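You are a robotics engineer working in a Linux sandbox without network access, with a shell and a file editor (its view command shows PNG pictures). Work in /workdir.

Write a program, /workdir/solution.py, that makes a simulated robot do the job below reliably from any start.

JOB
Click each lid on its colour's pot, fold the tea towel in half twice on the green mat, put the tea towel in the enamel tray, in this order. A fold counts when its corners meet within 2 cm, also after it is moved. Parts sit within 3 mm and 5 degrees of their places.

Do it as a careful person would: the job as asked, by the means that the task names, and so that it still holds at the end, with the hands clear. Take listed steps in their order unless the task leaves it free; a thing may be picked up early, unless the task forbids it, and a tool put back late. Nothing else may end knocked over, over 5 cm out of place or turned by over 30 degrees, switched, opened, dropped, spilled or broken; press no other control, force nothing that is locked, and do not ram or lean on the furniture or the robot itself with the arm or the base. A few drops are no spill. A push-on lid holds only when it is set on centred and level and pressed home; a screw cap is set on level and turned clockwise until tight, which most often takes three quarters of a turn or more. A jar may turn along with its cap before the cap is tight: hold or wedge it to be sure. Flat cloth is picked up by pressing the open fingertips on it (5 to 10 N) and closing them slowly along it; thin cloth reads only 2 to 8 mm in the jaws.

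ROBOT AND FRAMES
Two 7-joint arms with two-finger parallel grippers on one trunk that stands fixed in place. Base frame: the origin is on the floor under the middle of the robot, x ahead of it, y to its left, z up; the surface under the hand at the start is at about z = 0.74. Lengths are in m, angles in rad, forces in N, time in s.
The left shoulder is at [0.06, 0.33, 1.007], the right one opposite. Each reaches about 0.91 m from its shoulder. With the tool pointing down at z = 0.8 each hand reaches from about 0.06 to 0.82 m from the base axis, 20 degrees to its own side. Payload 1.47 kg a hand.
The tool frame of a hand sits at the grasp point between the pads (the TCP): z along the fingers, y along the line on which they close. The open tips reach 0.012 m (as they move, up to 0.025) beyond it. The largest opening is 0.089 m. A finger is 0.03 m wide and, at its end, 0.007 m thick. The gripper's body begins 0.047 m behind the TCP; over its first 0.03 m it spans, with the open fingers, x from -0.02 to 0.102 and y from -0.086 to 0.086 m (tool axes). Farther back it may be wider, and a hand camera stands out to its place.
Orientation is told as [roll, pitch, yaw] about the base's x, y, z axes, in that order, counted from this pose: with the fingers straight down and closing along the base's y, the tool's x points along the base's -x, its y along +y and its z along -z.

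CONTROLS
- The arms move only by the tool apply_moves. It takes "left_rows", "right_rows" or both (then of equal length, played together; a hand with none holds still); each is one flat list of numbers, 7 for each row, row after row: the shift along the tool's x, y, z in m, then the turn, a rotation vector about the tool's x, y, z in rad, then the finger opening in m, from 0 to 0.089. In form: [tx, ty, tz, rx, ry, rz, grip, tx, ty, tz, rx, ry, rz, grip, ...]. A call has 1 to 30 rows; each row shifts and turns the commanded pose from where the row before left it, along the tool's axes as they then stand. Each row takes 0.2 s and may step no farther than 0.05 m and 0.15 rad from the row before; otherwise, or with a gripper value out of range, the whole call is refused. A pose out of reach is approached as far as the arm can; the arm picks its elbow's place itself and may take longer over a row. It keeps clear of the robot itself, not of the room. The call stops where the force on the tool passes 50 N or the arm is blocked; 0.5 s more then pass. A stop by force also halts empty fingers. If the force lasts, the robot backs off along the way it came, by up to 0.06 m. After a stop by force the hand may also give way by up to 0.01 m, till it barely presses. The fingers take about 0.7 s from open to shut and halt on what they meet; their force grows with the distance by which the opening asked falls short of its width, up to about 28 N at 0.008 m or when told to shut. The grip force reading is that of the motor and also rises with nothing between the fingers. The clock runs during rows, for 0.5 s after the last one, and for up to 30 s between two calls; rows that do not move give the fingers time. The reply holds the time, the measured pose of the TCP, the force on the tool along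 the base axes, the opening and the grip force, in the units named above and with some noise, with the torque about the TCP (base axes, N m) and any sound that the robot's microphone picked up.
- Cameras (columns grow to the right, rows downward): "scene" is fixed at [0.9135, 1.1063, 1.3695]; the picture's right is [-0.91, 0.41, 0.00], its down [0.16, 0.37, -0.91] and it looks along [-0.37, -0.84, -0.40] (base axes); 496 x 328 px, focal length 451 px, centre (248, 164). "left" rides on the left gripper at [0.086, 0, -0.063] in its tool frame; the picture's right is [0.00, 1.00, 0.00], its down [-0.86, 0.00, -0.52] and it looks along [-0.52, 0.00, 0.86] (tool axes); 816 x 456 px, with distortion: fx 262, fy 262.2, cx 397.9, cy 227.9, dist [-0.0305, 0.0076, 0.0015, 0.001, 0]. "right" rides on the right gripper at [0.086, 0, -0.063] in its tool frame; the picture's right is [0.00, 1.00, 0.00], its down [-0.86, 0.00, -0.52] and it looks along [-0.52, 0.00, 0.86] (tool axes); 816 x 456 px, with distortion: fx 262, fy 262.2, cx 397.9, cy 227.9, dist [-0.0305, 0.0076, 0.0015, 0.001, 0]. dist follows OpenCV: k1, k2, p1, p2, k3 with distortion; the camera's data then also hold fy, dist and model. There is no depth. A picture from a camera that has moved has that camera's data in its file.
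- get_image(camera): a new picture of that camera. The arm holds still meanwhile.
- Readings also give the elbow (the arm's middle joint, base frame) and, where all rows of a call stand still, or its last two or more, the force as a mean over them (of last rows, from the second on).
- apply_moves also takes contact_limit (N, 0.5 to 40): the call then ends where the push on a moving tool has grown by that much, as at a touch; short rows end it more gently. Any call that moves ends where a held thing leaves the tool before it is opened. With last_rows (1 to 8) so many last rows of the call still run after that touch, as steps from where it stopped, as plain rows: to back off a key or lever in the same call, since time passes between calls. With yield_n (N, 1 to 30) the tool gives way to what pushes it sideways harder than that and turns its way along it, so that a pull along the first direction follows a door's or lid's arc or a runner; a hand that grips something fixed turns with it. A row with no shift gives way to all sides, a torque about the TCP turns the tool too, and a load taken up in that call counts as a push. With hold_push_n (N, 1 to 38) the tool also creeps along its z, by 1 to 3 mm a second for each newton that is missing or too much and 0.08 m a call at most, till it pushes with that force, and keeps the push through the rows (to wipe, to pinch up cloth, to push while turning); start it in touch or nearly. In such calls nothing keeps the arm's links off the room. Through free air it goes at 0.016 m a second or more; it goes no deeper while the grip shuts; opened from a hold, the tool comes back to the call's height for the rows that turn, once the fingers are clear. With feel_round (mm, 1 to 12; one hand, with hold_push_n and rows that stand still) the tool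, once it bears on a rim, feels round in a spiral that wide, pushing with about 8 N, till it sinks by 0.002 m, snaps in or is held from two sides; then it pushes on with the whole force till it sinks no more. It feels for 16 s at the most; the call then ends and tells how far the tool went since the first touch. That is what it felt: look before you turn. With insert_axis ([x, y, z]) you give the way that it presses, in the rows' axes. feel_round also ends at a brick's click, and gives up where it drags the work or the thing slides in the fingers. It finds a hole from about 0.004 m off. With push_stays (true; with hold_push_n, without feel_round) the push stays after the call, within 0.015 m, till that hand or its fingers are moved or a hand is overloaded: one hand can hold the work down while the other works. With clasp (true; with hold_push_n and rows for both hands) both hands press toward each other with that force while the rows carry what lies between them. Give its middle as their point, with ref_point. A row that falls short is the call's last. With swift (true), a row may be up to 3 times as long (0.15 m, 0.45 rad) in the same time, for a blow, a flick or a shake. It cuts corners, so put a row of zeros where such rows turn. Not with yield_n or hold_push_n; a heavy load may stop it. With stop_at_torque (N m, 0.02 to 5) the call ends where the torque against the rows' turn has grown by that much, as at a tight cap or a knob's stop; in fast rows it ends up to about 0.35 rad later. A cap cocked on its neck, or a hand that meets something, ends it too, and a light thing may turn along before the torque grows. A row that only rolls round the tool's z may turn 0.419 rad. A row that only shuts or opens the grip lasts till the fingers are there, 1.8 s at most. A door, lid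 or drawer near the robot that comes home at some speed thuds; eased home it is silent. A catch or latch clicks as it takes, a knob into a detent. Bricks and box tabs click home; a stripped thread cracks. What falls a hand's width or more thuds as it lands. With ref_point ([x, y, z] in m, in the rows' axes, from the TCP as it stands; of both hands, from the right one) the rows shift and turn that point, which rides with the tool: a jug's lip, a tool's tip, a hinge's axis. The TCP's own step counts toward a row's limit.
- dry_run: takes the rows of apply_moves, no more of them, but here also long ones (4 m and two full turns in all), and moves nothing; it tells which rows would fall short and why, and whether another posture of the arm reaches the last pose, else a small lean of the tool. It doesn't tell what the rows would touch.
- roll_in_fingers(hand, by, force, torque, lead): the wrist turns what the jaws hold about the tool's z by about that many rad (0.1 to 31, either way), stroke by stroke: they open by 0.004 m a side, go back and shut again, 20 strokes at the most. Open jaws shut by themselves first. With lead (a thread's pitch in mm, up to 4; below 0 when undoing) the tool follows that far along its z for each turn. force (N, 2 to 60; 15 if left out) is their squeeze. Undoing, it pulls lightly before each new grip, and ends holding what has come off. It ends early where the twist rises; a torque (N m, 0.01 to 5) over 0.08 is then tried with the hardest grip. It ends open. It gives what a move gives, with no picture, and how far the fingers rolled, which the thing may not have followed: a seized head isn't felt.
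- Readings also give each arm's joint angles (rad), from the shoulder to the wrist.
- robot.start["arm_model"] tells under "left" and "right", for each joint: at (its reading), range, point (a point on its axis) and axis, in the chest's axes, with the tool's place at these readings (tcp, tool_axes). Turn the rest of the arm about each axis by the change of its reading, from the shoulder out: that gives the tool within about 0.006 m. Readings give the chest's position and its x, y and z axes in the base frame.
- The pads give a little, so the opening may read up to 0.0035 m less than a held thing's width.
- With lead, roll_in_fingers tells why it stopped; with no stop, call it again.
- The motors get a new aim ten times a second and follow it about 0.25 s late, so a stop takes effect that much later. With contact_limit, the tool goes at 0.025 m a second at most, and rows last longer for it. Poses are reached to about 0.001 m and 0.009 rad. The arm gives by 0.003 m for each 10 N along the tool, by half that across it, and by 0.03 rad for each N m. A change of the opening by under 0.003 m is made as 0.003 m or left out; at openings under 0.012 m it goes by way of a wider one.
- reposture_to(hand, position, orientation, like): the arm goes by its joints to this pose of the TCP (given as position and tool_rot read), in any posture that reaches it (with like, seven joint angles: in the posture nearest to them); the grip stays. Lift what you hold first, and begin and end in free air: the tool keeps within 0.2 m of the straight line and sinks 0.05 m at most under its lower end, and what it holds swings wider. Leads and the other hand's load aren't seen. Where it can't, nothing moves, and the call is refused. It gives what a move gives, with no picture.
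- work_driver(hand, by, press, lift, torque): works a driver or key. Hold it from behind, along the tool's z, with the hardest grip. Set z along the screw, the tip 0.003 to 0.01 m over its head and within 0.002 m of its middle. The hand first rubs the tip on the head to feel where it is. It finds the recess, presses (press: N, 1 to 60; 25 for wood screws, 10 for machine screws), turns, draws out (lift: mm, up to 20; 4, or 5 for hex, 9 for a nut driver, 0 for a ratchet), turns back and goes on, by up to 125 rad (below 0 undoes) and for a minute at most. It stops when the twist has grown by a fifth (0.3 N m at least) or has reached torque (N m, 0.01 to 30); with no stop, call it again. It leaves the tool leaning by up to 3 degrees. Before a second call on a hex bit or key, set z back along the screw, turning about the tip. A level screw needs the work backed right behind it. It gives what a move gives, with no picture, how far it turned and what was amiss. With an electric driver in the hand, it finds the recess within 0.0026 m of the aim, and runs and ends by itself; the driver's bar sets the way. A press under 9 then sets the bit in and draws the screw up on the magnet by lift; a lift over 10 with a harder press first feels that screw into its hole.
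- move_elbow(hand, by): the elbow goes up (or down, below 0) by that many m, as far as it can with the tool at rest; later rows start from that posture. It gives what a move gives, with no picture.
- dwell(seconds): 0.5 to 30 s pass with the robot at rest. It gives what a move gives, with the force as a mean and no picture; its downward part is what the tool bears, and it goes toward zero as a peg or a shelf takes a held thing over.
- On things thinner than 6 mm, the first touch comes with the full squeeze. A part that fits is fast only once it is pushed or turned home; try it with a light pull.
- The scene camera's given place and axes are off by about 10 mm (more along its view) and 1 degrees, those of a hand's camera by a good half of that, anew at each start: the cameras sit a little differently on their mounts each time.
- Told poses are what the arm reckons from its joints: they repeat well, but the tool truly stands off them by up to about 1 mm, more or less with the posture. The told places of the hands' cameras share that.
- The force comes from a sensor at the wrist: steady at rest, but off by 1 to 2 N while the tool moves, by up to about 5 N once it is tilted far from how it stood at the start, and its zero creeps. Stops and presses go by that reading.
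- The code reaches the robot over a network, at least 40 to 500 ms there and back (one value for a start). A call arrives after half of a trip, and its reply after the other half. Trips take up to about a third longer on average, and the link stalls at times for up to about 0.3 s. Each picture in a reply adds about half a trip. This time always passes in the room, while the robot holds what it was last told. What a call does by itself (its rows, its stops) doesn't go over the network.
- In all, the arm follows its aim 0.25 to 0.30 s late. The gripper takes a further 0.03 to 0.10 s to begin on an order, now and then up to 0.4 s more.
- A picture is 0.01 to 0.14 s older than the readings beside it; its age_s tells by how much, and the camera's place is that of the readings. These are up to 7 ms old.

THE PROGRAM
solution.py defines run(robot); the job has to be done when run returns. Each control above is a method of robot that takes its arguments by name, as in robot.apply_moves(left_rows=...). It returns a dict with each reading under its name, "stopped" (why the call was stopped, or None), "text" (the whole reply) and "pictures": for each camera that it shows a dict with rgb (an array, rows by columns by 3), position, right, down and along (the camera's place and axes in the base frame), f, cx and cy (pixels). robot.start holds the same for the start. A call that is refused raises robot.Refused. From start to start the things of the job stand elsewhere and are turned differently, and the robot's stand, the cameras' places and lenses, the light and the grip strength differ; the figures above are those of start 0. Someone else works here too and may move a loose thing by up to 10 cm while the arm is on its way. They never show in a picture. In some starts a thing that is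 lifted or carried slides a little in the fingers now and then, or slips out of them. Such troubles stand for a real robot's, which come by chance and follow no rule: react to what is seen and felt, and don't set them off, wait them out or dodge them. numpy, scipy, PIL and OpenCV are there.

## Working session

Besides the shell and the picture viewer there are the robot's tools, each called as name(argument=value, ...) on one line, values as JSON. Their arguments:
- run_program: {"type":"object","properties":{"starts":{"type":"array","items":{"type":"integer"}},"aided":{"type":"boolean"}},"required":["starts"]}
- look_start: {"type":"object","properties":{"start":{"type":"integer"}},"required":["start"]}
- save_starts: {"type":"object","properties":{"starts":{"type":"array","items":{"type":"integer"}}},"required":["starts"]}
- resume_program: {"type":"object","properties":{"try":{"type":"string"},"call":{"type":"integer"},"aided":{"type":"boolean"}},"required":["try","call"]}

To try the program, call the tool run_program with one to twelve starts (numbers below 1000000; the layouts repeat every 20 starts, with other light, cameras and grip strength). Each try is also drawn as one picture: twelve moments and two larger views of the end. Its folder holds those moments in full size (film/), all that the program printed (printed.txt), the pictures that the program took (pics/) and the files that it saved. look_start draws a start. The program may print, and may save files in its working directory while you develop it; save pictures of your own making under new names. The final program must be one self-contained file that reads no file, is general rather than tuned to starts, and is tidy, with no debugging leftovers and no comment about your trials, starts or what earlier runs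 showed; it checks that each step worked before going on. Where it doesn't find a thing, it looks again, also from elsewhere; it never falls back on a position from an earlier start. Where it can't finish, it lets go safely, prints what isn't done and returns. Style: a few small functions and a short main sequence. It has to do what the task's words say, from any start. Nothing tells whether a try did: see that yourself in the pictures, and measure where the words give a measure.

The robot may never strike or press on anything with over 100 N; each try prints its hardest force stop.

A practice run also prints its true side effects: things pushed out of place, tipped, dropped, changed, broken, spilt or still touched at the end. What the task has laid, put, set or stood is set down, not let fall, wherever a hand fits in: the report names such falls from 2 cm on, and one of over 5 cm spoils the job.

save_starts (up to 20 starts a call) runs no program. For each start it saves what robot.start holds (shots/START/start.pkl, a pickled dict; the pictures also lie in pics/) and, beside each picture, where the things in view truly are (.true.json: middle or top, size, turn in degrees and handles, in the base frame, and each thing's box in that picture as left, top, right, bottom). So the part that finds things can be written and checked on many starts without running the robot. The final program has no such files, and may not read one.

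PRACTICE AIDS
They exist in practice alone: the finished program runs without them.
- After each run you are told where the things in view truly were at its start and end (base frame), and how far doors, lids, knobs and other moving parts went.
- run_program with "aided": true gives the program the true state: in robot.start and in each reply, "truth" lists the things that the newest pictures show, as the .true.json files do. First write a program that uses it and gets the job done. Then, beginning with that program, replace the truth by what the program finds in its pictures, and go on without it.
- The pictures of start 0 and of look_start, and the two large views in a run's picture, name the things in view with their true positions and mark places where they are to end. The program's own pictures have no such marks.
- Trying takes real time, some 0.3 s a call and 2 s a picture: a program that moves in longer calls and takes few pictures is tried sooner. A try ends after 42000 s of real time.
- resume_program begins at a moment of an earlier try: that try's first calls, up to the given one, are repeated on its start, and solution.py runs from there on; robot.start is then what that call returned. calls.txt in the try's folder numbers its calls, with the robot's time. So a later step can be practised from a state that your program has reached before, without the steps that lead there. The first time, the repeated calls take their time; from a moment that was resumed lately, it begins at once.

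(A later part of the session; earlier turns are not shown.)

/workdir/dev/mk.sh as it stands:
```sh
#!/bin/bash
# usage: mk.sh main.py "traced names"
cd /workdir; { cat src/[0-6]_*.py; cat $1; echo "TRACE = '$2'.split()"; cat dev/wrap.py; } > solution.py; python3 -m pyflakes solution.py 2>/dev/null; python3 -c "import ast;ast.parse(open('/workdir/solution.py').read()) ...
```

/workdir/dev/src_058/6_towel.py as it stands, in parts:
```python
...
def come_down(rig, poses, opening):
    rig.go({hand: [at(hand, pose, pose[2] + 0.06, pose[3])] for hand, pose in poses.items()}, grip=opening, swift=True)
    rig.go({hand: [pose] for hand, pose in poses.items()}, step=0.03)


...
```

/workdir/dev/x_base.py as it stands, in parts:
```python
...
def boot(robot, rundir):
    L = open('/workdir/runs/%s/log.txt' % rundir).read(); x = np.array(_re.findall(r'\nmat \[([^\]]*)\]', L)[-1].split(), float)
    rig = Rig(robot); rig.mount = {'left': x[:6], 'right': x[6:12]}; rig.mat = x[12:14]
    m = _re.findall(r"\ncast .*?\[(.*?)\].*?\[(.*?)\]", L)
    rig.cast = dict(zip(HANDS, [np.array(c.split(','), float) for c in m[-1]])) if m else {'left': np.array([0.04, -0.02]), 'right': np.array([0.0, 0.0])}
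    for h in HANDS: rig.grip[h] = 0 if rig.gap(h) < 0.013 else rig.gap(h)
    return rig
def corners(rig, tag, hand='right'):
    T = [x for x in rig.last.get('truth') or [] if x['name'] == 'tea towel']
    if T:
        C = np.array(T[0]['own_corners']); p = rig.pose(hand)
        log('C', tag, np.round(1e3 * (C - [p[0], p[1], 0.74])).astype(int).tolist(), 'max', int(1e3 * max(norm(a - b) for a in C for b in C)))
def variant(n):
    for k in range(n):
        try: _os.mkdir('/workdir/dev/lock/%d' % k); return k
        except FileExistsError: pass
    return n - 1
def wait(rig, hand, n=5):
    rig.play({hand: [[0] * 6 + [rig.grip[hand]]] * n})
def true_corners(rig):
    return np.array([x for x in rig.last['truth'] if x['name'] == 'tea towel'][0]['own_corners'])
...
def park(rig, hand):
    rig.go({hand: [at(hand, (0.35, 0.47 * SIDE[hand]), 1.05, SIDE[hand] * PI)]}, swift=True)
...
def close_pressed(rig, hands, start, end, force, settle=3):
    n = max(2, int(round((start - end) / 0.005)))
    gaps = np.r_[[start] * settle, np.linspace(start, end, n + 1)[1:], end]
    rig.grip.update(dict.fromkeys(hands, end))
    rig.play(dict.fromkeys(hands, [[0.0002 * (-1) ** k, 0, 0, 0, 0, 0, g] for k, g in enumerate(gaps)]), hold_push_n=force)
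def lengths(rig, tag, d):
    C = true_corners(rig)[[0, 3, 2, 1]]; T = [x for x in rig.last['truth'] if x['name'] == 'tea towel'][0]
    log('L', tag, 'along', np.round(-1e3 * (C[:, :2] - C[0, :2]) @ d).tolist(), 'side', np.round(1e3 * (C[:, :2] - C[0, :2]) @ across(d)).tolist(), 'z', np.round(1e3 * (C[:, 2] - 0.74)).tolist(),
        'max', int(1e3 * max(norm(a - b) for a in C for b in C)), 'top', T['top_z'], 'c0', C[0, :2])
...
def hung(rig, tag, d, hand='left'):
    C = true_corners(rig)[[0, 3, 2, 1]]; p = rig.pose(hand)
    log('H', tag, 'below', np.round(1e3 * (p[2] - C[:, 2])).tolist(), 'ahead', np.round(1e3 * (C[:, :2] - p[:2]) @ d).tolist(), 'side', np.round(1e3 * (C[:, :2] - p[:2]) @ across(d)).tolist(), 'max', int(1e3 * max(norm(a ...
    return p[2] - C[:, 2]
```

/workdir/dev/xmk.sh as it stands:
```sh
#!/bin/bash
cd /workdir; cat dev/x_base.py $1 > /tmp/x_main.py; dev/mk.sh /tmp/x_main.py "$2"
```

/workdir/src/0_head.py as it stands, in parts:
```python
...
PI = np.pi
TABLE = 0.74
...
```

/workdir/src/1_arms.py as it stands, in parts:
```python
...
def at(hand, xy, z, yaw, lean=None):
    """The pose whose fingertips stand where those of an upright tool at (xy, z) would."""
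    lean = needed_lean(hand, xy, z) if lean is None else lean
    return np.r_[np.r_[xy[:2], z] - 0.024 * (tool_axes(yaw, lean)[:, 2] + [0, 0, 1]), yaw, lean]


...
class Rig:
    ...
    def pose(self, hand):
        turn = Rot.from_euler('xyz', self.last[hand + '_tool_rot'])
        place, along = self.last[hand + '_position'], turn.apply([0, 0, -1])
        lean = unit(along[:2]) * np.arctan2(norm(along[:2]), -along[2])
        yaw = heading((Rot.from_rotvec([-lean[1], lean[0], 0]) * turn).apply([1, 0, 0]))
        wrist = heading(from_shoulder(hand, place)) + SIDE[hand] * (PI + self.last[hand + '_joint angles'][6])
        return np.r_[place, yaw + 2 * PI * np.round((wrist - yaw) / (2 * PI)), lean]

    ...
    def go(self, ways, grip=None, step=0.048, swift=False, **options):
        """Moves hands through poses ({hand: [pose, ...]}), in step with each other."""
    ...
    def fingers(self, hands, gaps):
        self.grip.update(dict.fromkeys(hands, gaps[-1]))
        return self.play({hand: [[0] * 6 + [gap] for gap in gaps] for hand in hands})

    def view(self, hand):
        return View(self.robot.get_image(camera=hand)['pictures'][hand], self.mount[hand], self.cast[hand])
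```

```bash
cd /workdir && for r in 044 045; do d=$(ls -d runs/${r}_*|head -1); echo "== $d"; awk '/^def run\(robot\)/{c++} c==1{print} /^TRACE/{exit}' $d/solution.py | head -45 | cut -c1-240; done; cat dev/v.py
```

```text
== runs/044_start17
def run(robot):
    rig = boot(robot, '017_start17')
    W, way = np.array([0.4508, -0.2125]), 1.5747
    L, S, O = (0.25, 0.25), 0.128, 0.076
    both(rig, pair(W, way - 0.4, 0.3, 0.92, L), pair(W, way, S, 0.82, L), swift=True, grip=O)
    both(rig, pair(W, way, S, 0.767, L), step=0.03)
    close_pressed(rig, HANDS, O, 0.02, 8); corners(rig, 'pinched')
    rig.go({h: [rig.pose(h) + [0, 0, 0.004, 0, 0, 0]] for h in HANDS})
    rig.fingers(HANDS, [0.014, 0.006]); corners(rig, 'shut'); rig.view('left')
    both(rig, pair(W, way, S, 0.83, L)); corners(rig, 'lifted'); rig.view('left')
    lay = way - 0.45; d = towards(lay); E = np.array([0.5, rig.mat[1] + 0.17]); M = (0.35, 0.35)
    both(rig, pair(W, way - 0.15, S, 0.9, M), pair(W, lay, S, 1.0, M), pair(E - 0.23 * d, lay, S, 1.0, M)); wait(rig, 'left', 3); lengths(rig, 'hang', d); rig.view('left')
    L = (0.25, 0.25)
    both(rig, *[pair(E - b * d, lay, S, TABLE + h, l) for b, h, l in ((0.22, 0.232, M), (0.19, 0.222, M), (0.172, 0.195, M))], step=0.012); lengths(rig, 'touch', d); rig.view('left')
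    both(rig, *[pair(E - b * d, lay, S, TABLE + h, l) for b, h, l in ((0.035, 0.06, L), (0.01, 0.04, L))], step=0.025); lengths(rig, 'land', d); rig.view('left')
    both(rig, pair(E, lay, S, TABLE + 0.037, L), step=0.01); lengths(rig, 'land2', d)
    rig.fingers(HANDS, [0.028]); lengths(rig, 'opened', d)
    both(rig, pair(E + 0.01 * d, lay, S, 0.8, L), step=0.015); lengths(rig, 'released', d); rig.view('left')
    both(rig, pair(E, lay, 0.35, 0.92, L), swift=True)
    rig.go({'left': [at('left', (0.35, 0.3), 1.0, PI / 2)], 'right': [camera_over(E - 0.1 * d, 0.3, -PI)]}, swift=True, grip=OPEN); rig.view('right')
TRACE = ''.split()
== runs/045_start17
def run(robot):
    rig = boot(robot, '017_start17'); v = variant(2)
    view = rig.view('right'); outline = towel_outline(view, rig.mat, MAT_HALF + 0.1, TABLE + 0.01, rig.mat)
    right, left = middle_line(outline); d = unit(left - right); log(right, left, d); lengths(rig, 'start', d)
    park(rig, 'right'); tray = np.array([0.5, 0.27]); Y = np.array([0, 1.0])
    yaw = grab_end(rig, 'left', left, d, TABLE + 0.003, depth=0.065, force=7); lengths(rig, 'grabbed', d); rig.view('left')
    turn = PI / 2 - heading(d); p = rig.pose('left')[:2]
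    path = [(p + 0.02 * d, 0.025, yaw), (tray - [0, 0.18], 0.055, yaw + turn), (tray - [0, 0.1], 0.055, yaw + turn), (tray + [0, 0.03], 0.05, yaw + turn), (tray + [0, 0.07], 0.022, yaw + turn)]
    for k, (xy, h, w) in enumerate(path):
        rig.go({'left': [at('left', xy, TABLE + 0.026 + h, w)]}, step=0.03); lengths(rig, 'way%d' % k, Y)
    rig.view('left')
    drop_end(rig, 'left', Y, 0.05, 4); lengths(rig, 'dropped', Y)
    rig.go({'left': [rig.nudged('left', z=0.05), camera_over(tray - [0.03, 0], 0.27, PI)]}, grip=OPEN, swift=True); rig.view('left')
TRACE = ''.split()
import sys, pickle, cv2, numpy as np
def load(f):
    if f.endswith('.pkl'):
        r=pickle.load(open(f,'rb')); return np.ascontiguousarray(list(r['pictures'].values())[0]['rgb'][:,:,::-1])
    return cv2.imread(f)
def sheet(ims,cols=2,sc=1.0,labels=None,out='/workdir/dev/v.png'):
    h=max(i.shape[0] for i in ims); w=max(i.shape[1] for i in ims); o=[]
    for k,i in enumerate(ims):
        c=np.zeros((h,w,3),np.uint8); c[:i.shape[0],:i.shape[1]]=i
        c=cv2.resize(c,None,fx=sc,fy=sc,interpolation=cv2.INTER_AREA if sc<1 else cv2.INTER_CUBIC)
        if labels: cv2.putText(c,labels[k],(4,14),0,0.45,(0,0,255),1,cv2.LINE_AA)
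        o.append(c)
    while len(o)%cols: o.append(np.zeros_like(o[0]))
    cv2.imwrite(out,np.vstack([np.hstack(o[i:i+cols]) for i in range(0,len(o),cols)]))
if __name__=='__main__':
    fs=sys.argv[3:]
    sheet([load(f) for f in fs],int(sys.argv[1]),float(sys.argv[2]),[f.replace('runs/','').replace('.pkl','').replace('.png','') for f in fs])
```

```bash
cd /workdir && python3 dev/v.py 2 1.0 runs/044_start17/shot001_left.pkl runs/044_start17/shot003_left.pkl runs/044_start17/shot005_left.pkl runs/044_start17/shot006_left.pkl runs/053_start17/shot002_left.pkl runs/053_start17/shot006_left.pkl
```

```text
(no output)
```

View /workdir/dev/v.png

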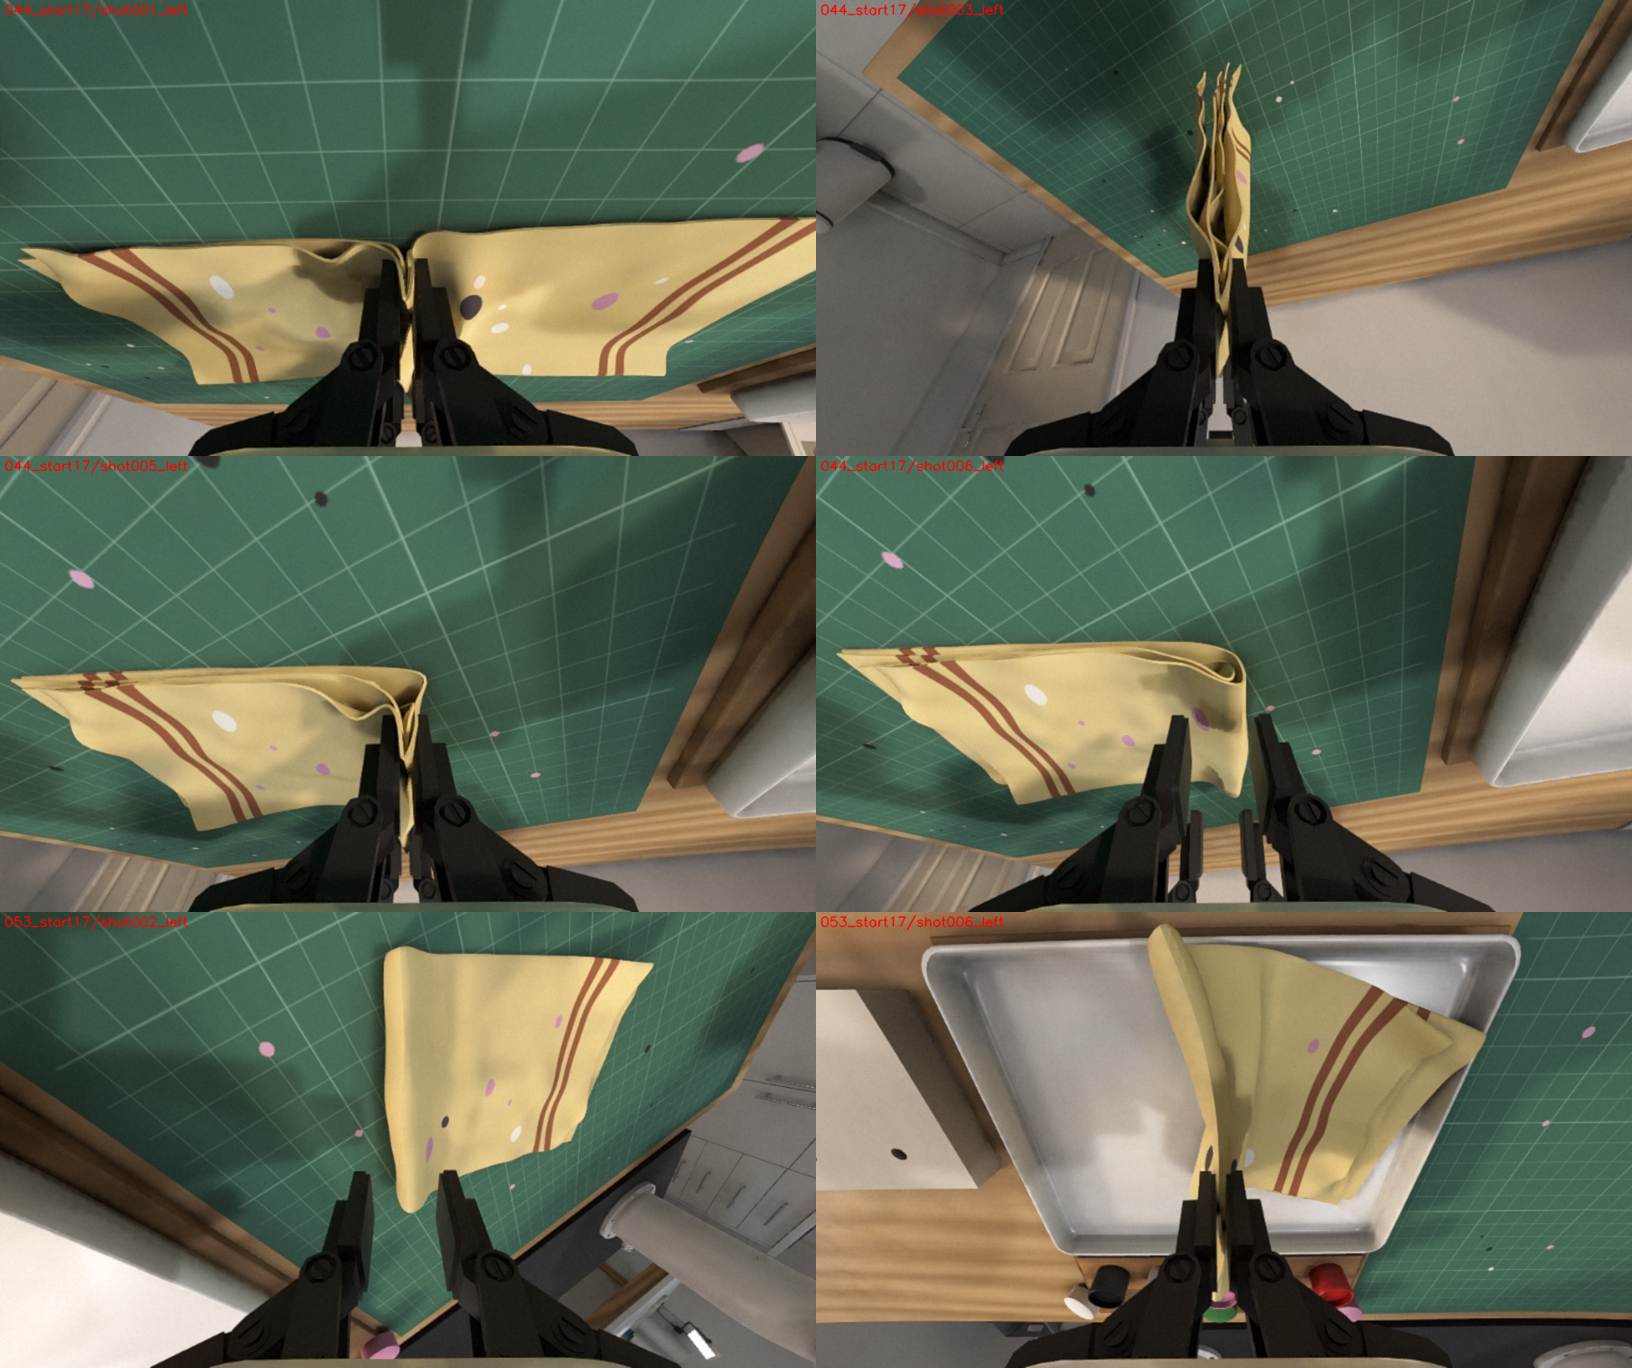

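```bash
cd /workdir && for r in 021 022 023 024 025 026 027 028 029 030 031 032 033 034 035 036 037 038 039 040 041 042 043; do echo "== $r $(head -3 runs/${r}_start17/log.txt | grep -m1 -o '#[0-9]* t=[0-9.]*')"; grep -E "^(L|H|C) " runs/${r}_start17/log.txt | cut -c1-140 | sed 's/np.float64//g; s/\.0//g' | awk '{a[NR]=$0} END{for(i=1;i<=NR;i++) if(i<=2||i>NR-1) print a[i]}'; done
```

```text
== 021 #1 t=104.5
== 022 #1 t=178.0
== 023 #1 t=177.4
== 024 #1 t=178.1
== 025 #1 t=177.4
== 026 #2 t=178.8
== 027 #2 t=178.9
C pinched [[-88, 163, 2], [-75, -176, 1], [-63, -195, 1], [-78, 168, 2]] max 363
C h15 [[-100, 84, 2], [-85, -106, 1], [-76, -126, 1], [-91, 90, 2]] max 216
C tray free [[-22, -188, 14], [-109, -184, 14], [-83, -231, 14], [-60, -198, 14]] max 87
== 028 #2 t=208.5
C narrowed 050 [[-1, 2, 2], [-8, -6, 4], [-10, -17, 1], [10, -5, 1]] max 23
C narrowed 036 [[1, 4, 4], [-10, 2, 14], [-15, -8, 3], [8, -1, 2]] max 24
C tray free [[-101, -500, 1], [-113, -506, 5], [-114, -516, 1], [-92, -506, 1]] max 24
== 029 #2 t=178.8
C pinched [[-75, 197, 3], [-74, -157, 1], [-60, -182, 1], [-70, 195, 1]] max 379
C hang [[-71, -1, 51], [-69, -26, 86], [-60, -25, 51], [-69, -9, 52]] max 43
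C released [[-56, 13, 1], [-38, -18, 1], [-20, -49, 1], [-51, -5, 1]] max 72
== 030 #2 t=179.0
C pinched [[-69, 163, 1], [-63, -194, 2], [-55, -207, 1], [-52, 177, 2]] max 384
C hang [[-65, 35, 89], [-53, -2, 51], [-76, 15, 42], [-61, 22, 70]] max 54
C released [[-85, -140, 1], [-57, -192, 2], [-57, -213, 1], [-33, -165, 1]] max 77
== 031 #2 t=179.0
C grabbed [[-44, 42, 1], [-77, -376, 1], [-71, -382, 1], [-52, 32, 1]] max 424
C hang [[-49, 40, 414], [-59, 11, 24], [-42, 18, 3], [-58, 28, 418]] max 415
C released [[-61, 6, 28], [-72, -19, 1], [-99, 79, 4], [-61, -12, 29]] max 101
== 032 #2 t=206.8
C grabbed [[-37, -55, 1], [-28, -1, 9], [-33, -26, 3], [-33, -56, 2]] max 55
C lifted [[-34, -57, 1], [-28, -1, 19], [-35, -20, 1], [-30, -58, 2]] max 59
C released [[-36, -9, 1], [-28, -2, 7], [-28, -37, 1], [-32, -10, 2]] max 35
== 033 #2 t=205.7
C grabbed [[-78, -165, 1], [-78, -138, 5], [-69, -172, 2], [-75, -166, 2]] max 35
C over [[-80, -155, 1], [-79, -126, 5], [-70, -160, 3], [-77, -156, 2]] max 35
C released [[-76, -197, 14], [-81, -158, 18], [-71, -194, 17], [-75, -193, 16]] max 39
== 034 #2 t=180.0
== 035 #2 t=180.2
C pinched [[-131, 178, 3], [-113, -191, 1], [-107, -198, 1], [-127, 174, 1]] max 376
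C hang [[-99, 27, 46], [-132, 19, 55], [-106, -13, 22], [-105, 18, 47]] max 52
C released [[-181, -130, 1], [-197, -132, 1], [-178, -176, 1], [-182, -134, 1]] max 47
== 036 #2 t=180.2
C pinched [[-127, 204, 3], [-122, -182, 2], [-113, -193, 1], [-123, 200, 1]] max 397
C hang [[-116, 16, 52], [-125, -2, 72], [-99, -23, 50], [-105, -11, 47]] max 42
C released [[-204, -136, 1], [-191, -144, 3], [-166, -181, 2], [-177, -175, 1]] max 58
== 037 #2 t=179.5
C pinched [[-132, 210, 3], [-121, -188, 2], [-113, -200, 1], [-127, 208, 1]] max 410
C lifted [[-118, 198, 3], [-122, -163, 1], [-111, -179, 1], [-113, 196, 1]] max 377
C hang [[-93, 52, 40], [-97, 44, 77], [-14, -34, 24], [-45, 4, 18]] max 125
== 038 #2 t=177.6
C ploughed [[-32, 228, 3], [-28, -199, 1], [-21, -208, 1], [-25, 228, 1]] max 436
C pinched [[-112, 221, 3], [-111, -198, 2], [-104, -206, 1], [-105, 221, 1]] max 427
C released [[-229, -55, 1], [-217, -99, 1], [6, -257, 2], [5, -210, 1]] max 309
== 039 #1 t=178.9
C down [[-22, 234, 3], [-20, -202, 1], [-14, -208, 1], [-17, 230, 1]] max 442
C half [[-40, 218, 3], [-32, -187, 1], [-27, -194, 1], [-35, 215, 1]] max 412
C lifted [[-60, 173, 3], [-56, -134, 2], [-53, -145, 1], [-54, 171, 1]] max 318
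== 040 #1 t=179.4
C pinched [[-136, 200, 3], [-123, -180, 1], [-117, -186, 1], [-131, 196, 1]] max 386
C shut [[-127, 200, 3], [-121, -170, 2], [-114, -179, 1], [-122, 197, 1]] max 379
C released [[-198, -137, 1], [-191, -122, 6], [-190, -131, 3], [-192, -153, 1]] max 31
== 041 #1 t=216.7
L start along [0, 12, -9, -17] side [0, -12, -5, 0] z [1, 1, 3, 6] max 31 top 0.767 c0 [ 0.378 -0.157]
L jogged along [0, -1, -6, -11] side [0, -13, -4, 3] z [1, 1, 10, 12] max 21 top 0.764 c0 [ 0.376 -0.168]
L end along [0, 9, -6, -11] side [0, -12, -4, 1] z [1, 1, 3, 5] max 23 top 0.765 c0 [ 0.375 -0.169]
== 042 #1 t=217.5
L start along [0, 12, -9, -17] side [0, -12, -5, 0] z [1, 1, 3, 6] max 31 top 0.767 c0 [ 0.378 -0.157]
L jogged along [0, 7, -6, -6] side [0, -9, -3, 4] z [1, 1, 4, 7] max 18 top 0.764 c0 [ 0.38  -0.165]
L end along [0, 11, -4, -4] side [0, -12, -4, -1] z [1, 1, 4, 5] max 18 top 0.763 c0 [ 0.374 -0.187]
== 043 #1 t=216.9
L start along [0, 12, -9, -17] side [0, -12, -5, 0] z [1, 1, 3, 6] max 31 top 0.767 c0 [ 0.378 -0.157]
L pinched along [0, 13, -26, -23] side [0, -11, -1, 0] z [1, 1, 4, 9] max 39 top 0.763 c0 [ 0.379 -0.151]
L end along [0, 12, -8, -1] side [0, -14, 11, 4] z [1, 1, 1, 5] max 31 top 0.763 c0 [ 0.373 -0.164]
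```

```bash
cd /workdir && for r in 021 022 023 028 029 031 032 033 034 040 041 044 045 046 047 048 052 053 054 057 058; do d=runs/${r}_start17; echo "$r sol $(stat -c %y $d/solution.py | cut -c12-19) log0 $(stat -c %w $d/log.txt | cut -c12-19) end $(stat -c %y $d/log.txt | cut -c12-19) $(head -1 $d/calls.txt | cut -c1-100) n=$(wc -l < $d/calls.txt)"; done; head -12 runs/058_start17/printed.txt
```

```text
021 sol 14:56:41 log0 14:56:42 end 15:11:54 1 3.4 s apply_moves n=79
022 sol 16:13:17 log0 16:13:18 end 16:26:45 1 3.4 s apply_moves n=79
023 sol 16:37:25 log0 16:37:26 end 16:39:27 1 3.4 s apply_moves n=77
028 sol 18:08:48 log0 18:08:49 end 18:21:26 1 3.4 s apply_moves n=100
029 sol 18:27:09 log0 18:27:10 end 18:43:18 1 3.4 s apply_moves n=103
031 sol 19:35:26 log0 19:35:28 end 19:43:35 1 3.4 s apply_moves n=91
032 sol 20:05:10 log0 20:05:11 end 20:17:52 1 3.4 s apply_moves n=93
033 sol 20:20:10 log0 20:20:11 end 20:27:02 1 3.4 s apply_moves n=95
034 sol 20:29:21 log0 20:29:22 end 20:30:29 1 3.4 s apply_moves n=86
040 sol 02:45:49 log0 02:45:50 end 02:51:23 1 3.4 s apply_moves n=90
041 sol 02:56:26 log0 02:56:27 end 03:04:14 1 3.4 s apply_moves n=96
044 sol 03:20:04 log0 03:20:05 end 03:28:09 1 3.4 s apply_moves n=93
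045 sol 03:29:32 log0 03:29:33 end 03:44:24 1 3.4 s apply_moves n=108
046 sol 06:10:05 log0 06:10:06 end 06:50:37 1 3.4 s apply_moves n=105
047 sol 07:57:38 log0 07:57:39 end 09:01:11 1 3.4 s apply_moves n=112
048 sol 09:02:32 log0 09:02:33 end 09:12:59 1 3.4 s apply_moves n=112
052 sol 10:48:45 log0 10:48:46 end 10:52:15 1 3.4 s apply_moves n=121
053 sol 10:57:49 log0 10:57:50 end 11:03:37 1 3.4 s apply_moves n=113
054 sol 11:06:25 log0 11:06:25 end 11:08:45 1 3.4 s apply_moves n=99
057 sol 11:17:31 log0 11:17:32 end 11:37:30 1 3.4 s apply_moves n=157
058 sol 11:46:00 log0 11:46:01 end 11:50:45 1 3.4 s apply_moves n=114
```

```bash
cd /workdir && for r in 033 029 035; do d=$(ls -d runs/${r}_*|head -1); echo "== $d"; awk '/^def run\(robot\)/{c++} c==1{print} /^TRACE/{exit}' $d/solution.py | head -30 | cut -c1-240; done; cut -c1-200 runs/033_start17/log.txt | head -30
```

```text
== runs/033_start17
def run(robot):
    rig = boot(robot, '017_start17')
    view = rig.view('right')
    outline = towel_outline(view, rig.mat, MAT_HALF + 0.1, TABLE + 0.008, rig.mat)
    park(rig, 'right')
    up = np.array([0, 1.0]); s = as_sheet(outline); fold = exit_point(outline, s.middle, up); log('fold', fold)
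    yaw = grab_end(rig, 'left', fold, up, TABLE + 0.003, depth=0.065, force=7); corners(rig, 'grabbed', 'left')
    rig.view('left')
    tray = np.array([0.5, 0.27]); p = rig.pose('left')
    def path(*steps, step=0.03):
        rig.go({'left': [at('left', xy, TABLE + 0.026 + h, yaw) for xy, h in steps]}, step=step)
    path((p[:2] + [0.003, 0.02], 0.025), (tray - [0.02, 0.2], 0.055), (tray - [0, 0.1], 0.055)); corners(rig, 'over', 'left')
    rig.view('left')
    path((tray + [0, 0.03], 0.05), (tray + [0, 0.07], 0.022)); corners(rig, 'in', 'left')
    drop_end(rig, 'left', up, 0.05, 4); corners(rig, 'released', 'left')
    rig.go({'left': [camera_over(tray, 0.27, PI)]}, swift=True, grip=OPEN); rig.view('left')
    log(robot.start.get('arm_model'))
TRACE = ''.split()
== runs/029_start17
def run(robot):
    rig = boot(robot, '017_start17')
    view = rig.view('right'); outline = towel_outline(view, rig.mat, MAT_HALF + 0.1, TABLE + 0.003, rig.mat)
    right, left = middle_line(outline)
    C = true_corners(rig); log('ends', right, left, C[:, 1].mean())
    middle, turn = (right + left) / 2, PI / 2 - heading(left - right)
    middle[1] = C[:, 1].mean() - 0.0145
    yaw = yaw_closing_along('right', heading(left - right), middle, turn)
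    if not pinch_middle(rig, middle, yaw): return
    corners(rig, 'pinched')
    x = middle[0]; Y = rig.mat[1]
    def path(hand, yaw, *steps, step=0.048):
        rig.go({hand: [at(hand, (x, Y + y), TABLE + h, yaw) for y, h in steps]}, step=step)
    path('right', yaw + turn, (0.01, 0.28), (-0.15, 0.28)); wait(rig, 'right', 2); corners(rig, 'hang')
    path('right', yaw + turn, (-0.16, 0.25), (-0.04, 0.195), (0.17, 0.06), (0.2, 0.034)); corners(rig, 'land')
    let_go(rig, ['right']); corners(rig, 'released')
    look_at_mat(rig)
    for _ in range(2):
        C = true_corners(rig)[:, :2]; shift = C[[0, 3]].mean(0) - C[[1, 2]].mean(0); log('shift', shift)
        if norm(shift) < 0.009: break
        slide(rig, 'right', C[[1, 2]].mean(0) + [0.07, 0.05], -PI / 2 - PI, shift)
    outline, view = look_at_mat(rig)
    right, left = middle_line(outline); log('ends', right, left)
    along = unit(left - right); lyaw = yaw_closing_along('left', heading(along), left)
    pinch(rig, {'left': (left - 0.028 * along, lyaw)}, 0.07, 10); corners(rig, 'carry pinch', 'left')
    lyaw += PI / 2 - heading(along)
    path('left', lyaw, (0.19, 0.07), (0.1, 0.28), (-0.1, 0.28)); wait(rig, 'left', 2); corners(rig, 'hang', 'left')
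    path('left', lyaw, (-0.1, 0.25), (-0.02, 0.2), (0.17, 0.06), (0.2, 0.034)); corners(rig, 'land', 'left')
    let_go(rig, ['left']); corners(rig, 'released', 'left')
    look_at_mat(rig)
== runs/035_start17
def run(robot):
    rig = boot(robot, '017_start17')
    view = rig.view('right'); outline = towel_outline(view, rig.mat, MAT_HALF + 0.1, TABLE + 0.003, rig.mat)
    right, left = middle_line(outline); W = (right + left) / 2; way = heading(left - right); log(W, way)
    L, S = (0.25, 0.25), 0.124
    both(rig, pair(W, way - 0.4, 0.3, 0.92, L), pair(W, way, S, 0.82, L), swift=True, grip=0.082)
    both(rig, pair(W, way, S, 0.762, L), step=0.03)
    squeeze(rig, HANDS, 0.082, 10); corners(rig, 'pinched')
    rig.view('right'); rig.view('left')
    lay = way - 0.45; d = towards(lay); E = np.array([0.52, rig.mat[1] + 0.2]); M = (0.35, 0.35)
    both(rig, pair(W, way, S, 0.8, L), pair(W, way - 0.15, S, 0.9, M), pair(W, lay, S, 1.0, M), pair(E - 0.28 * d, lay, S, 1.0, M)); corners(rig, 'hang')
    rig.robot.get_image(camera='scene')
    both(rig, *[pair(E - b * d, lay, S, TABLE + h, l) for b, h, l in ((0.27, 0.225, M), (0.04, 0.055, L), (0, 0.034, L))]); corners(rig, 'land')
    rig.fingers(HANDS, [0.015, 0.028])
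    both(rig, pair(E + 0.02 * d, lay, S, 0.8, L), step=0.015); corners(rig, 'released')
    both(rig, pair(E, lay, 0.35, 0.92, L), swift=True)
    rig.go({'left': [at('left', (0.35, 0.3), 1.0, PI / 2)], 'right': [camera_over(E - 0.1 * d, 0.3, -PI)]}, swift=True, grip=OPEN); rig.view('right')
TRACE = ''.split()
  #1 shot001_right [[0.373, -0.211, 0.741], [0.373, -0.184, 0.745], [0.382, -0.219, 0.743], [0.376, -0.213, 0.742]] open 0.27 d [3, 36, 27, 8, 12, 29]
  #2 t=205.7 real 7 r [0.3489, -0.4709, 1.0504] [-0.0, -0.0, -3.14] F[0.3, 0.1, -0.1] gap 0.0888 0.0   D[3, 36, 27, 8, 12, 29] Z[1, 5, 3, 2]
fold [0.44894406 0.0153    ]
  #3 t=207.7 real 8 l [0.4465, -0.0139, 0.8318] [-0.0, 0.0, 3.13] F[-0.1, -0.3, -0.2] gap 0.0727 0.1   D[3, 36, 27, 8, 12, 29] Z[1, 5, 3, 2]
  #4 t=209.2 real 7 l [0.4494, -0.0134, 0.7725] [0.0, 0.0, -3.14] F[0.1, -0.2, 0.3] gap 0.0727 0.1   D[3, 36, 27, 8, 12, 29] Z[1, 5, 3, 2]
  #5 t=213.7 real 79 l [0.4512, -0.0478, 0.7679] [0.01, 0.0, 3.14] F[0.0, 2.3, 7.3] gap 0.0079 24.5 {'hold_push_n': 7}  D[3, 35, 27, 8, 11, 28] Z[1, 5, 2, 2]
C grabbed [[-78, -165, 1], [-78, -138, 5], [-69, -172, 2], [-75, -166, 2]] max 35
  #6 shot002_left [[0.373, -0.213, 0.741], [0.373, -0.186, 0.745], [0.382, -0.22, 0.742], [0.376, -0.214, 0.742]] open 0.23 d [3, 35, 27, 8, 11, 28]
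  #7 t=217.4 real 84 l [0.4979, 0.1701, 0.8182] [0.0, -0.0, 3.14] F[-0.1, -0.4, 0.2] gap 0.0079 23.6   D[3, 35, 29, 8, 11, 30] Z[1, 5, 3, 2]
C over [[-80, -155, 1], [-79, -126, 5], [-70, -160, 3], [-77, -156, 2]] max 35
  #8 shot003_left [[0.418, 0.015, 0.741], [0.419, 0.044, 0.745], [0.428, 0.01, 0.743], [0.421, 0.014, 0.742]] open 0.21 d [3, 35, 29, 8, 11, 30]
  #9 t=220.4 real 78 l [0.4993, 0.3405, 0.7884] [-0.01, 0.0, -3.14] F[0.1, -0.4, 0.1] gap 0.0079 22.9   D[4, 37, 39, 4, 6, 35] Z[14, 18, 17, 16]
C in [[-76, -175, 14], [-81, -136, 18], [-71, -172, 17], [-75, -170, 16]] max 39
  #10 t=224.2 real 80 l [0.4999, 0.3619, 0.779] [0.0, 0.0, -3.14] F[-0.1, -1.2, 4.0] gap 0.0499 1.3 {'hold_push_n': 4}  D[4, 37, 39, 4, 6, 35] Z[14, 18, 17, 16]
C stroked [[-77, -196, 14], [-82, -157, 18], [-72, -193, 17], [-76, -192, 16]] max 39
  #11 t=225.3 real 17 l [0.4991, 0.3631, 0.8173] [0.0, 0.0, -3.14] F[0.0, -0.2, -0.2] gap 0.0496 0.2   D[4, 37, 39, 4, 6, 35] Z[14, 18, 17, 16]
C released [[-76, -197, 14], [-81, -158, 18], [-71, -194, 17], [-75, -193, 16]] max 39
  #12 t=226.8 real 5 l [0.4418, 0.2683, 0.921] [-0.0, 0.35, -3.14] F[0.3, -0.4, -0.1] gap 0.0888 0.1   D[4, 37, 39, 4, 6, 35] Z[14, 18, 17, 16]
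  #13 shot004_left [[0.423, 0.166, 0.754], [0.418, 0.205, 0.758], [0.428, 0.169, 0.757], [0.424, 0.17, 0.756]] open 0.26 d [4, 37, 39, 4, 6, 35]
{'left': {'at': [-0.5997, -0.26564, -0.32498, 2.20819, -0.09058, 1.18787, 2.26142], 'range': [[-3.05433, 3.05433], [-2.02458, 2.05949], [-3.05433, 3.05433], [-0.05236, 3.15905], [-3.05433, 3.05433], [
```

```bash
cd /workdir && cat >> dev/x_base.py <<'EOF'
def hold_at(hand, origin, d, floor, yaw, lean=np.zeros(2)):
    return lambda s, h: at(hand, origin + s * d, floor + h, yaw, lean)
def knock(rig, hand, P, d, h1, back, tag, verbose=False, look=True):
    rig.go({hand: [P(-0.085, h1 + 0.035)]}, step=0.04)
    rig.go({hand: [P(-0.075, h1 + 0.02), P(0.0, h1 - 0.012), P(0.03, h1)]}, step=0.02); hung(rig, tag + ' trail', d, hand)
    if verbose: rig.view(hand)
    rig.go({hand: [P(0.03 - back, h1)]}, step=0.012); hung(rig, tag + ' back', d, hand)
    rig.go({hand: [P(0.03 - back, h1 - 0.022)]}, step=0.012); lengths(rig, tag + ' touch', d)
    rig.go({hand: [P(0.03 - back + 0.03, 0.155), P(0.03 - back + 0.09, 0.1)]}, step=0.025); lengths(rig, tag + ' mid', d); hung(rig, tag + ' mid', d, hand)
    if look: rig.view(hand)
    C = true_corners(rig); return max(norm(a - b) for a in C for b in C)
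EOF
cat > dev/x1.py <<'EOF'
def run(robot):
    rig = boot(robot, '017_start17'); v = variant(2)
    W, Y, Z, O = np.array([0.4508, -0.2125]), np.array([0, 1.0]), np.zeros(2), 0.076
    park(rig, 'right')
    come_down(rig, {'left': at('left', W, 0.768, PI, Z)}, O)
    close_pressed(rig, ['left'], O, 0.02, 8); corners(rig, 'pinched', 'left'); rig.view('left')
    rig.go({'left': [rig.pose('left') + [0, 0, 0.004, 0, 0, 0]]})
    rig.fingers(['left'], [0.014, 0.006]); corners(rig, 'shut', 'left'); rig.view('left')
    P = hold_at('left', np.array([0.47, -0.16]), Y, TABLE, PI)
    rig.go({'left': [at('left', W, 0.83, PI, Z), P(-0.03, 0.18), P(-0.03, 0.26)]}); wait(rig, 'left', 2); L = hung(rig, 'hang', Y); rig.view('left')
    if L.max() > 0.255 or L[2] > L[:2].min(): return
    for dh, back in ((0.008, 0.03), (0.015, 0.03), (0.008, 0.042)):
        m = knock(rig, 'left', P, Y, L[:2].min() - dh, back, '%.3f %.3f' % (dh, back), verbose=True)
        if back < 0.04: rig.go({'left': [P(0.03, 0.18), P(-0.03, 0.26)]}); hung(rig, 'hang', Y)
TRACE = ''.split()
EOF
sed -i '$d' dev/x1.py; dev/xmk.sh dev/x1.py ""; GAP=0.005 python3 dev/fake.py | tail -3; tail -3 /tmp/fake/log.txt | cut -c1-200; rm -rf dev/lock/*
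```

```text
fake run ended
  #10 t=9.2 real 0 l [0.47, -0.19, 1.0] [0.0, 0.0, -3.14] F[0.0, 0.0, 0.0] gap 0.0060 0.0   D[3, 9, 15, 9, 9, 17] Z[1, 5, 4, 2]
H hang below [259.0, 258.0, 256.0, 255.0] ahead [9.0, 6.0, 9.0, 18.0] side [118.0, 118.0, 109.0, 106.0] max 17
  #11 shot003_left [[0.352, -0.181, 0.741], [0.364, -0.172, 0.745], [0.361, -0.181, 0.744], [0.352, -0.184, 0.742]] open 0.26 d [3, 9, 15, 9, 9, 17]
```

resume_program(try="021_start17", call=71, aided=true)

```text
start 17: the program ran to its end; ended at 233 s after 34 calls; force stops 0; side effects: paint towel is still touched; picture: runs/060_start17/film.png
truly, at the start (base frame, m): pot lid middle [0.257, 0.208, 0.757], turned -90.0 degrees; pot lid middle [0.261, 0.44, 0.754], turned -105.0 degrees; pot lid middle [0.247, 0.117, 0.757], turned 129.0 degrees; pot lid middle [0.257, 0.27, 0.757], turned -90.0 degrees; pot lid middle [0.257, 0.332, 0.757], turned -90.0 degrees; tea towel middle [0.331, -0.399, 0.759], its own corners [[0.323, -0.362, 0.741], [0.451, -0.472, 0.743], [0.372, -0.424, 0.793], [0.21, -0.346, 0.741]], 25% lying open; green mat top [0.45, -0.22, 0.74], turned 90.0 degrees; enamel tray top [0.5, 0.27, 0.753], turned -90.0 degrees; drying rack middle [0.53, 0.615, 0.754], turned -90.0 degrees; enamel tray middle [0.5, 0.27, 0.761], turned -90.0 degrees
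truly, at the end (base frame, m): pot lid middle [0.257, 0.208, 0.757], turned -90.0 degrees; pot lid middle [0.247, 0.117, 0.757], turned 129.0 degrees; pot lid middle [0.257, 0.27, 0.757], turned -90.0 degrees; pot lid middle [0.257, 0.332, 0.757], turned -90.0 degrees; tea towel middle [0.471, -0.128, 0.769], its own corners [[0.4, -0.182, 0.743], [0.401, -0.228, 0.741], [0.409, -0.189, 0.741], [0.403, -0.186, 0.742]], 19% lying open; green mat top [0.45, -0.22, 0.74], turned 90.0 degrees; enamel tray top [0.5, 0.27, 0.753], turned -90.0 degrees; enamel tray middle [0.5, 0.27, 0.761], turned -90.0 degrees; finger paint board middle [0.425, 0.27, 0.744], turned -90.0 degrees; finger paint set middle [0.335, 0.27, 0.769], turned -90.0 degrees
```

```bash
cd /workdir; d=$(ls -d runs/*|tail -1); echo $d; grep -E "^(L|H|C|Trace|.*Error)" $d/log.txt | cut -c1-170 | sed 's/np.float64//g; s/\.0\([],]\)/\1/g'; grep -E "gap" $d/log.txt | sed -n 4,8p | cut -c1-150
```

```text
runs/060_start17
C pinched [[-79, 209, 3], [-75, -174, 2], [-68, -187, 1], [-74, 205, 1]] max 396
C shut [[-77, 207, 3], [-78, -164, 1], [-66, -188, 1], [-73, 204, 1]] max 395
H hang below [232, 232, 231, 197] ahead [11, -5, -16, -15] side [64, 62, 64, 67] max 43
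H 0.008 0.030 trail below [232, 232, 231, 197] ahead [14, -3, -14, -14] side [61, 60, 63, 67] max 45
H 0.008 0.030 back below [223, 223, 223, 197] ahead [-7, -23, -30, -23] side [67, 63, 62, 67] max 30
L 0.008 0.030 touch along [0, 16, 26, 9] side [0, -8, -6, -1] z [1, 1, 1, 17] max 26 top 0.947 c0 [ 0.403 -0.17 ]
L 0.008 0.030 mid along [0, 6, 20, 22] side [0, -10, -10, -4] z [1, 1, 1, 10] max 24 top 0.845 c0 [ 0.401 -0.185]
H 0.008 0.030 mid below [100, 100, 100, 91] ahead [-115, -121, -135, -137] side [68, 58, 58, 64] max 24
H hang below [227, 227, 230, 195] ahead [3, -14, -22, -20] side [69, 70, 60, 63] max 39
H 0.015 0.030 trail below [228, 229, 232, 196] ahead [16, 2, -12, -12] side [62, 65, 59, 61] max 42
H 0.015 0.030 back below [216, 216, 216, 194] ahead [-10, -25, -33, -29] side [69, 67, 60, 64] max 29
L 0.015 0.030 touch along [0, 12, 20, 25] side [0, -4, -11, -3] z [1, 1, 1, 10] max 26 top 0.94 c0 [ 0.399 -0.176]
L 0.015 0.030 mid along [0, 7, 13, 28] side [0, -6, -14, -8] z [1, 1, 1, 1] max 29 top 0.844 c0 [ 0.396 -0.183]
H 0.015 0.030 mid below [99, 99, 99, 99] ahead [-113, -120, -126, -141] side [73, 67, 59, 65] max 29
H hang below [228, 228, 230, 195] ahead [-1, -6, -17, -19] side [69, 68, 60, 64] max 37
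H 0.008 0.042 trail below [227, 227, 230, 195] ahead [15, 5, -3, -9] side [66, 67, 61, 64] max 40
H 0.008 0.042 back below [222, 223, 223, 195] ahead [-8, -14, -16, -23] side [68, 67, 61, 64] max 31
L 0.008 0.042 touch along [0, 3, 6, 25] side [0, -2, -9, -7] z [5, 3, 1, 14] max 27 top 0.947 c0 [ 0.401 -0.183]
L 0.008 0.042 mid along [0, 4, 7, 46] side [0, -3, -9, -1] z [3, 2, 1, 1] max 46 top 0.844 c0 [ 0.4   -0.182]
H 0.008 0.042 mid below [97, 98, 99, 99] ahead [-99, -103, -106, -145] side [70, 67, 61, 69] max 46
  #4 t=186.7 real 87 l [0.4511, -0.214, 0.767] [0.0, 0.01, -3.14] F[0.5, 1.2, 7.8] gap 0.0184 2.8 {'hold_push_n': 8}  D[6, 14, 383, 392, 396, 379] Z[3
  #6 t=188.6 real 23 l [0.4504, -0.2132, 0.7675] [0.0, 0.01, -3.14] F[1.1, -0.9, 3.0] gap 0.0175 0.1   D[6, 14, 383, 393, 396, 380] Z[3, 2, 1, 1]
  #7 t=190.4 real 38 l [0.4497, -0.2126, 0.7665] [-0.0, 0.01, 3.14] F[-0.1, 1.0, 3.8] gap 0.0040 3.5   D[5, 26, 371, 392, 395, 368] Z[3, 1, 1, 1]
  #9 t=194.1 real 53 l [0.4705, -0.19, 0.9972] [0.0, -0.0, -3.14] F[0.1, -0.2, -0.2] gap 0.0036 3.4   D[22, 34, 49, 11, 34, 37] Z[24, 60, 26, 25]
  #10 t=195.4 real 20 l [0.4705, -0.1901, 0.9972] [0.0, -0.0, -3.14] F[0.1, -0.3, -0.4] gap 0.0036 3.6   D[16, 34, 43, 11, 27, 36] Z[25, 60, 26, 25]
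```

```bash
cd /workdir && python3 dev/v.py 2 1.0 runs/060_start17/shot001_left.pkl runs/060_start17/shot002_left.pkl runs/060_start17/shot003_left.pkl runs/060_start17/shot005_left.pkl; grep -E "^  #" runs/060_start17/log.txt | sed -n 9,18p | cut -c1-150
```

```text
  #9 t=194.1 real 53 l [0.4705, -0.19, 0.9972] [0.0, -0.0, -3.14] F[0.1, -0.2, -0.2] gap 0.0036 3.4   D[22, 34, 49, 11, 34, 37] Z[24, 60, 26, 25]
  #10 t=195.4 real 20 l [0.4705, -0.1901, 0.9972] [0.0, -0.0, -3.14] F[0.1, -0.3, -0.4] gap 0.0036 3.6   D[16, 34, 43, 11, 27, 36] Z[25, 60, 26, 25]
  #11 shot003_left [[0.41, -0.173, 0.765], [0.403, -0.2, 0.8], [0.407, -0.201, 0.766], [0.41, -0.19, 0.765]] open 0.06 d [17, 34, 44, 11, 28, 37]
  #12 t=198.3 real 40 l [0.4696, -0.2118, 0.9999] [0.0, -0.0, -3.14] F[0.1, -0.1, -0.3] gap 0.0036 3.4   left hand out of reach, approached as far as 
  #13 t=200.2 real 35 l [0.4679, -0.2144, 0.9963] [0.0, -0.0, -3.14] F[0.2, -0.1, -0.2] gap 0.0036 3.5   left hand out of reach, approached as far as 
  #14 shot004_left [[0.408, -0.192, 0.764], [0.401, -0.219, 0.798], [0.405, -0.219, 0.765], [0.408, -0.208, 0.764]] open 0.06 d [15, 33, 43, 11, 27, 3
  #15 t=203.3 real 49 l [0.4706, -0.16, 0.964] [0.0, 0.0, 3.14] F[0.3, 0.0, -0.3] gap 0.0036 3.4   D[16, 27, 30, 7, 23, 26] Z[1, 27, 1, 1]
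  #16 t=204.7 real 25 l [0.4704, -0.16, 0.9424] [-0.0, 0.0, 3.14] F[0.2, 0.0, -0.2] gap 0.0036 3.0   D[17, 23, 18, 10, 26, 18] Z[1, 17, 1, 1]
  #17 t=207.2 real 26 l [0.469, -0.0701, 0.8408] [0.0, 0.0, -3.14] F[-0.5, -0.2, 0.2] gap 0.0036 3.3   D[11, 10, 24, 13, 22, 19] Z[1, 10, 1, 1]
  #18 shot005_left [[0.401, -0.185, 0.741], [0.405, -0.207, 0.75], [0.411, -0.205, 0.741], [0.411, -0.191, 0.741]] open 0.18 d [11, 10, 24, 13, 22, 19
```

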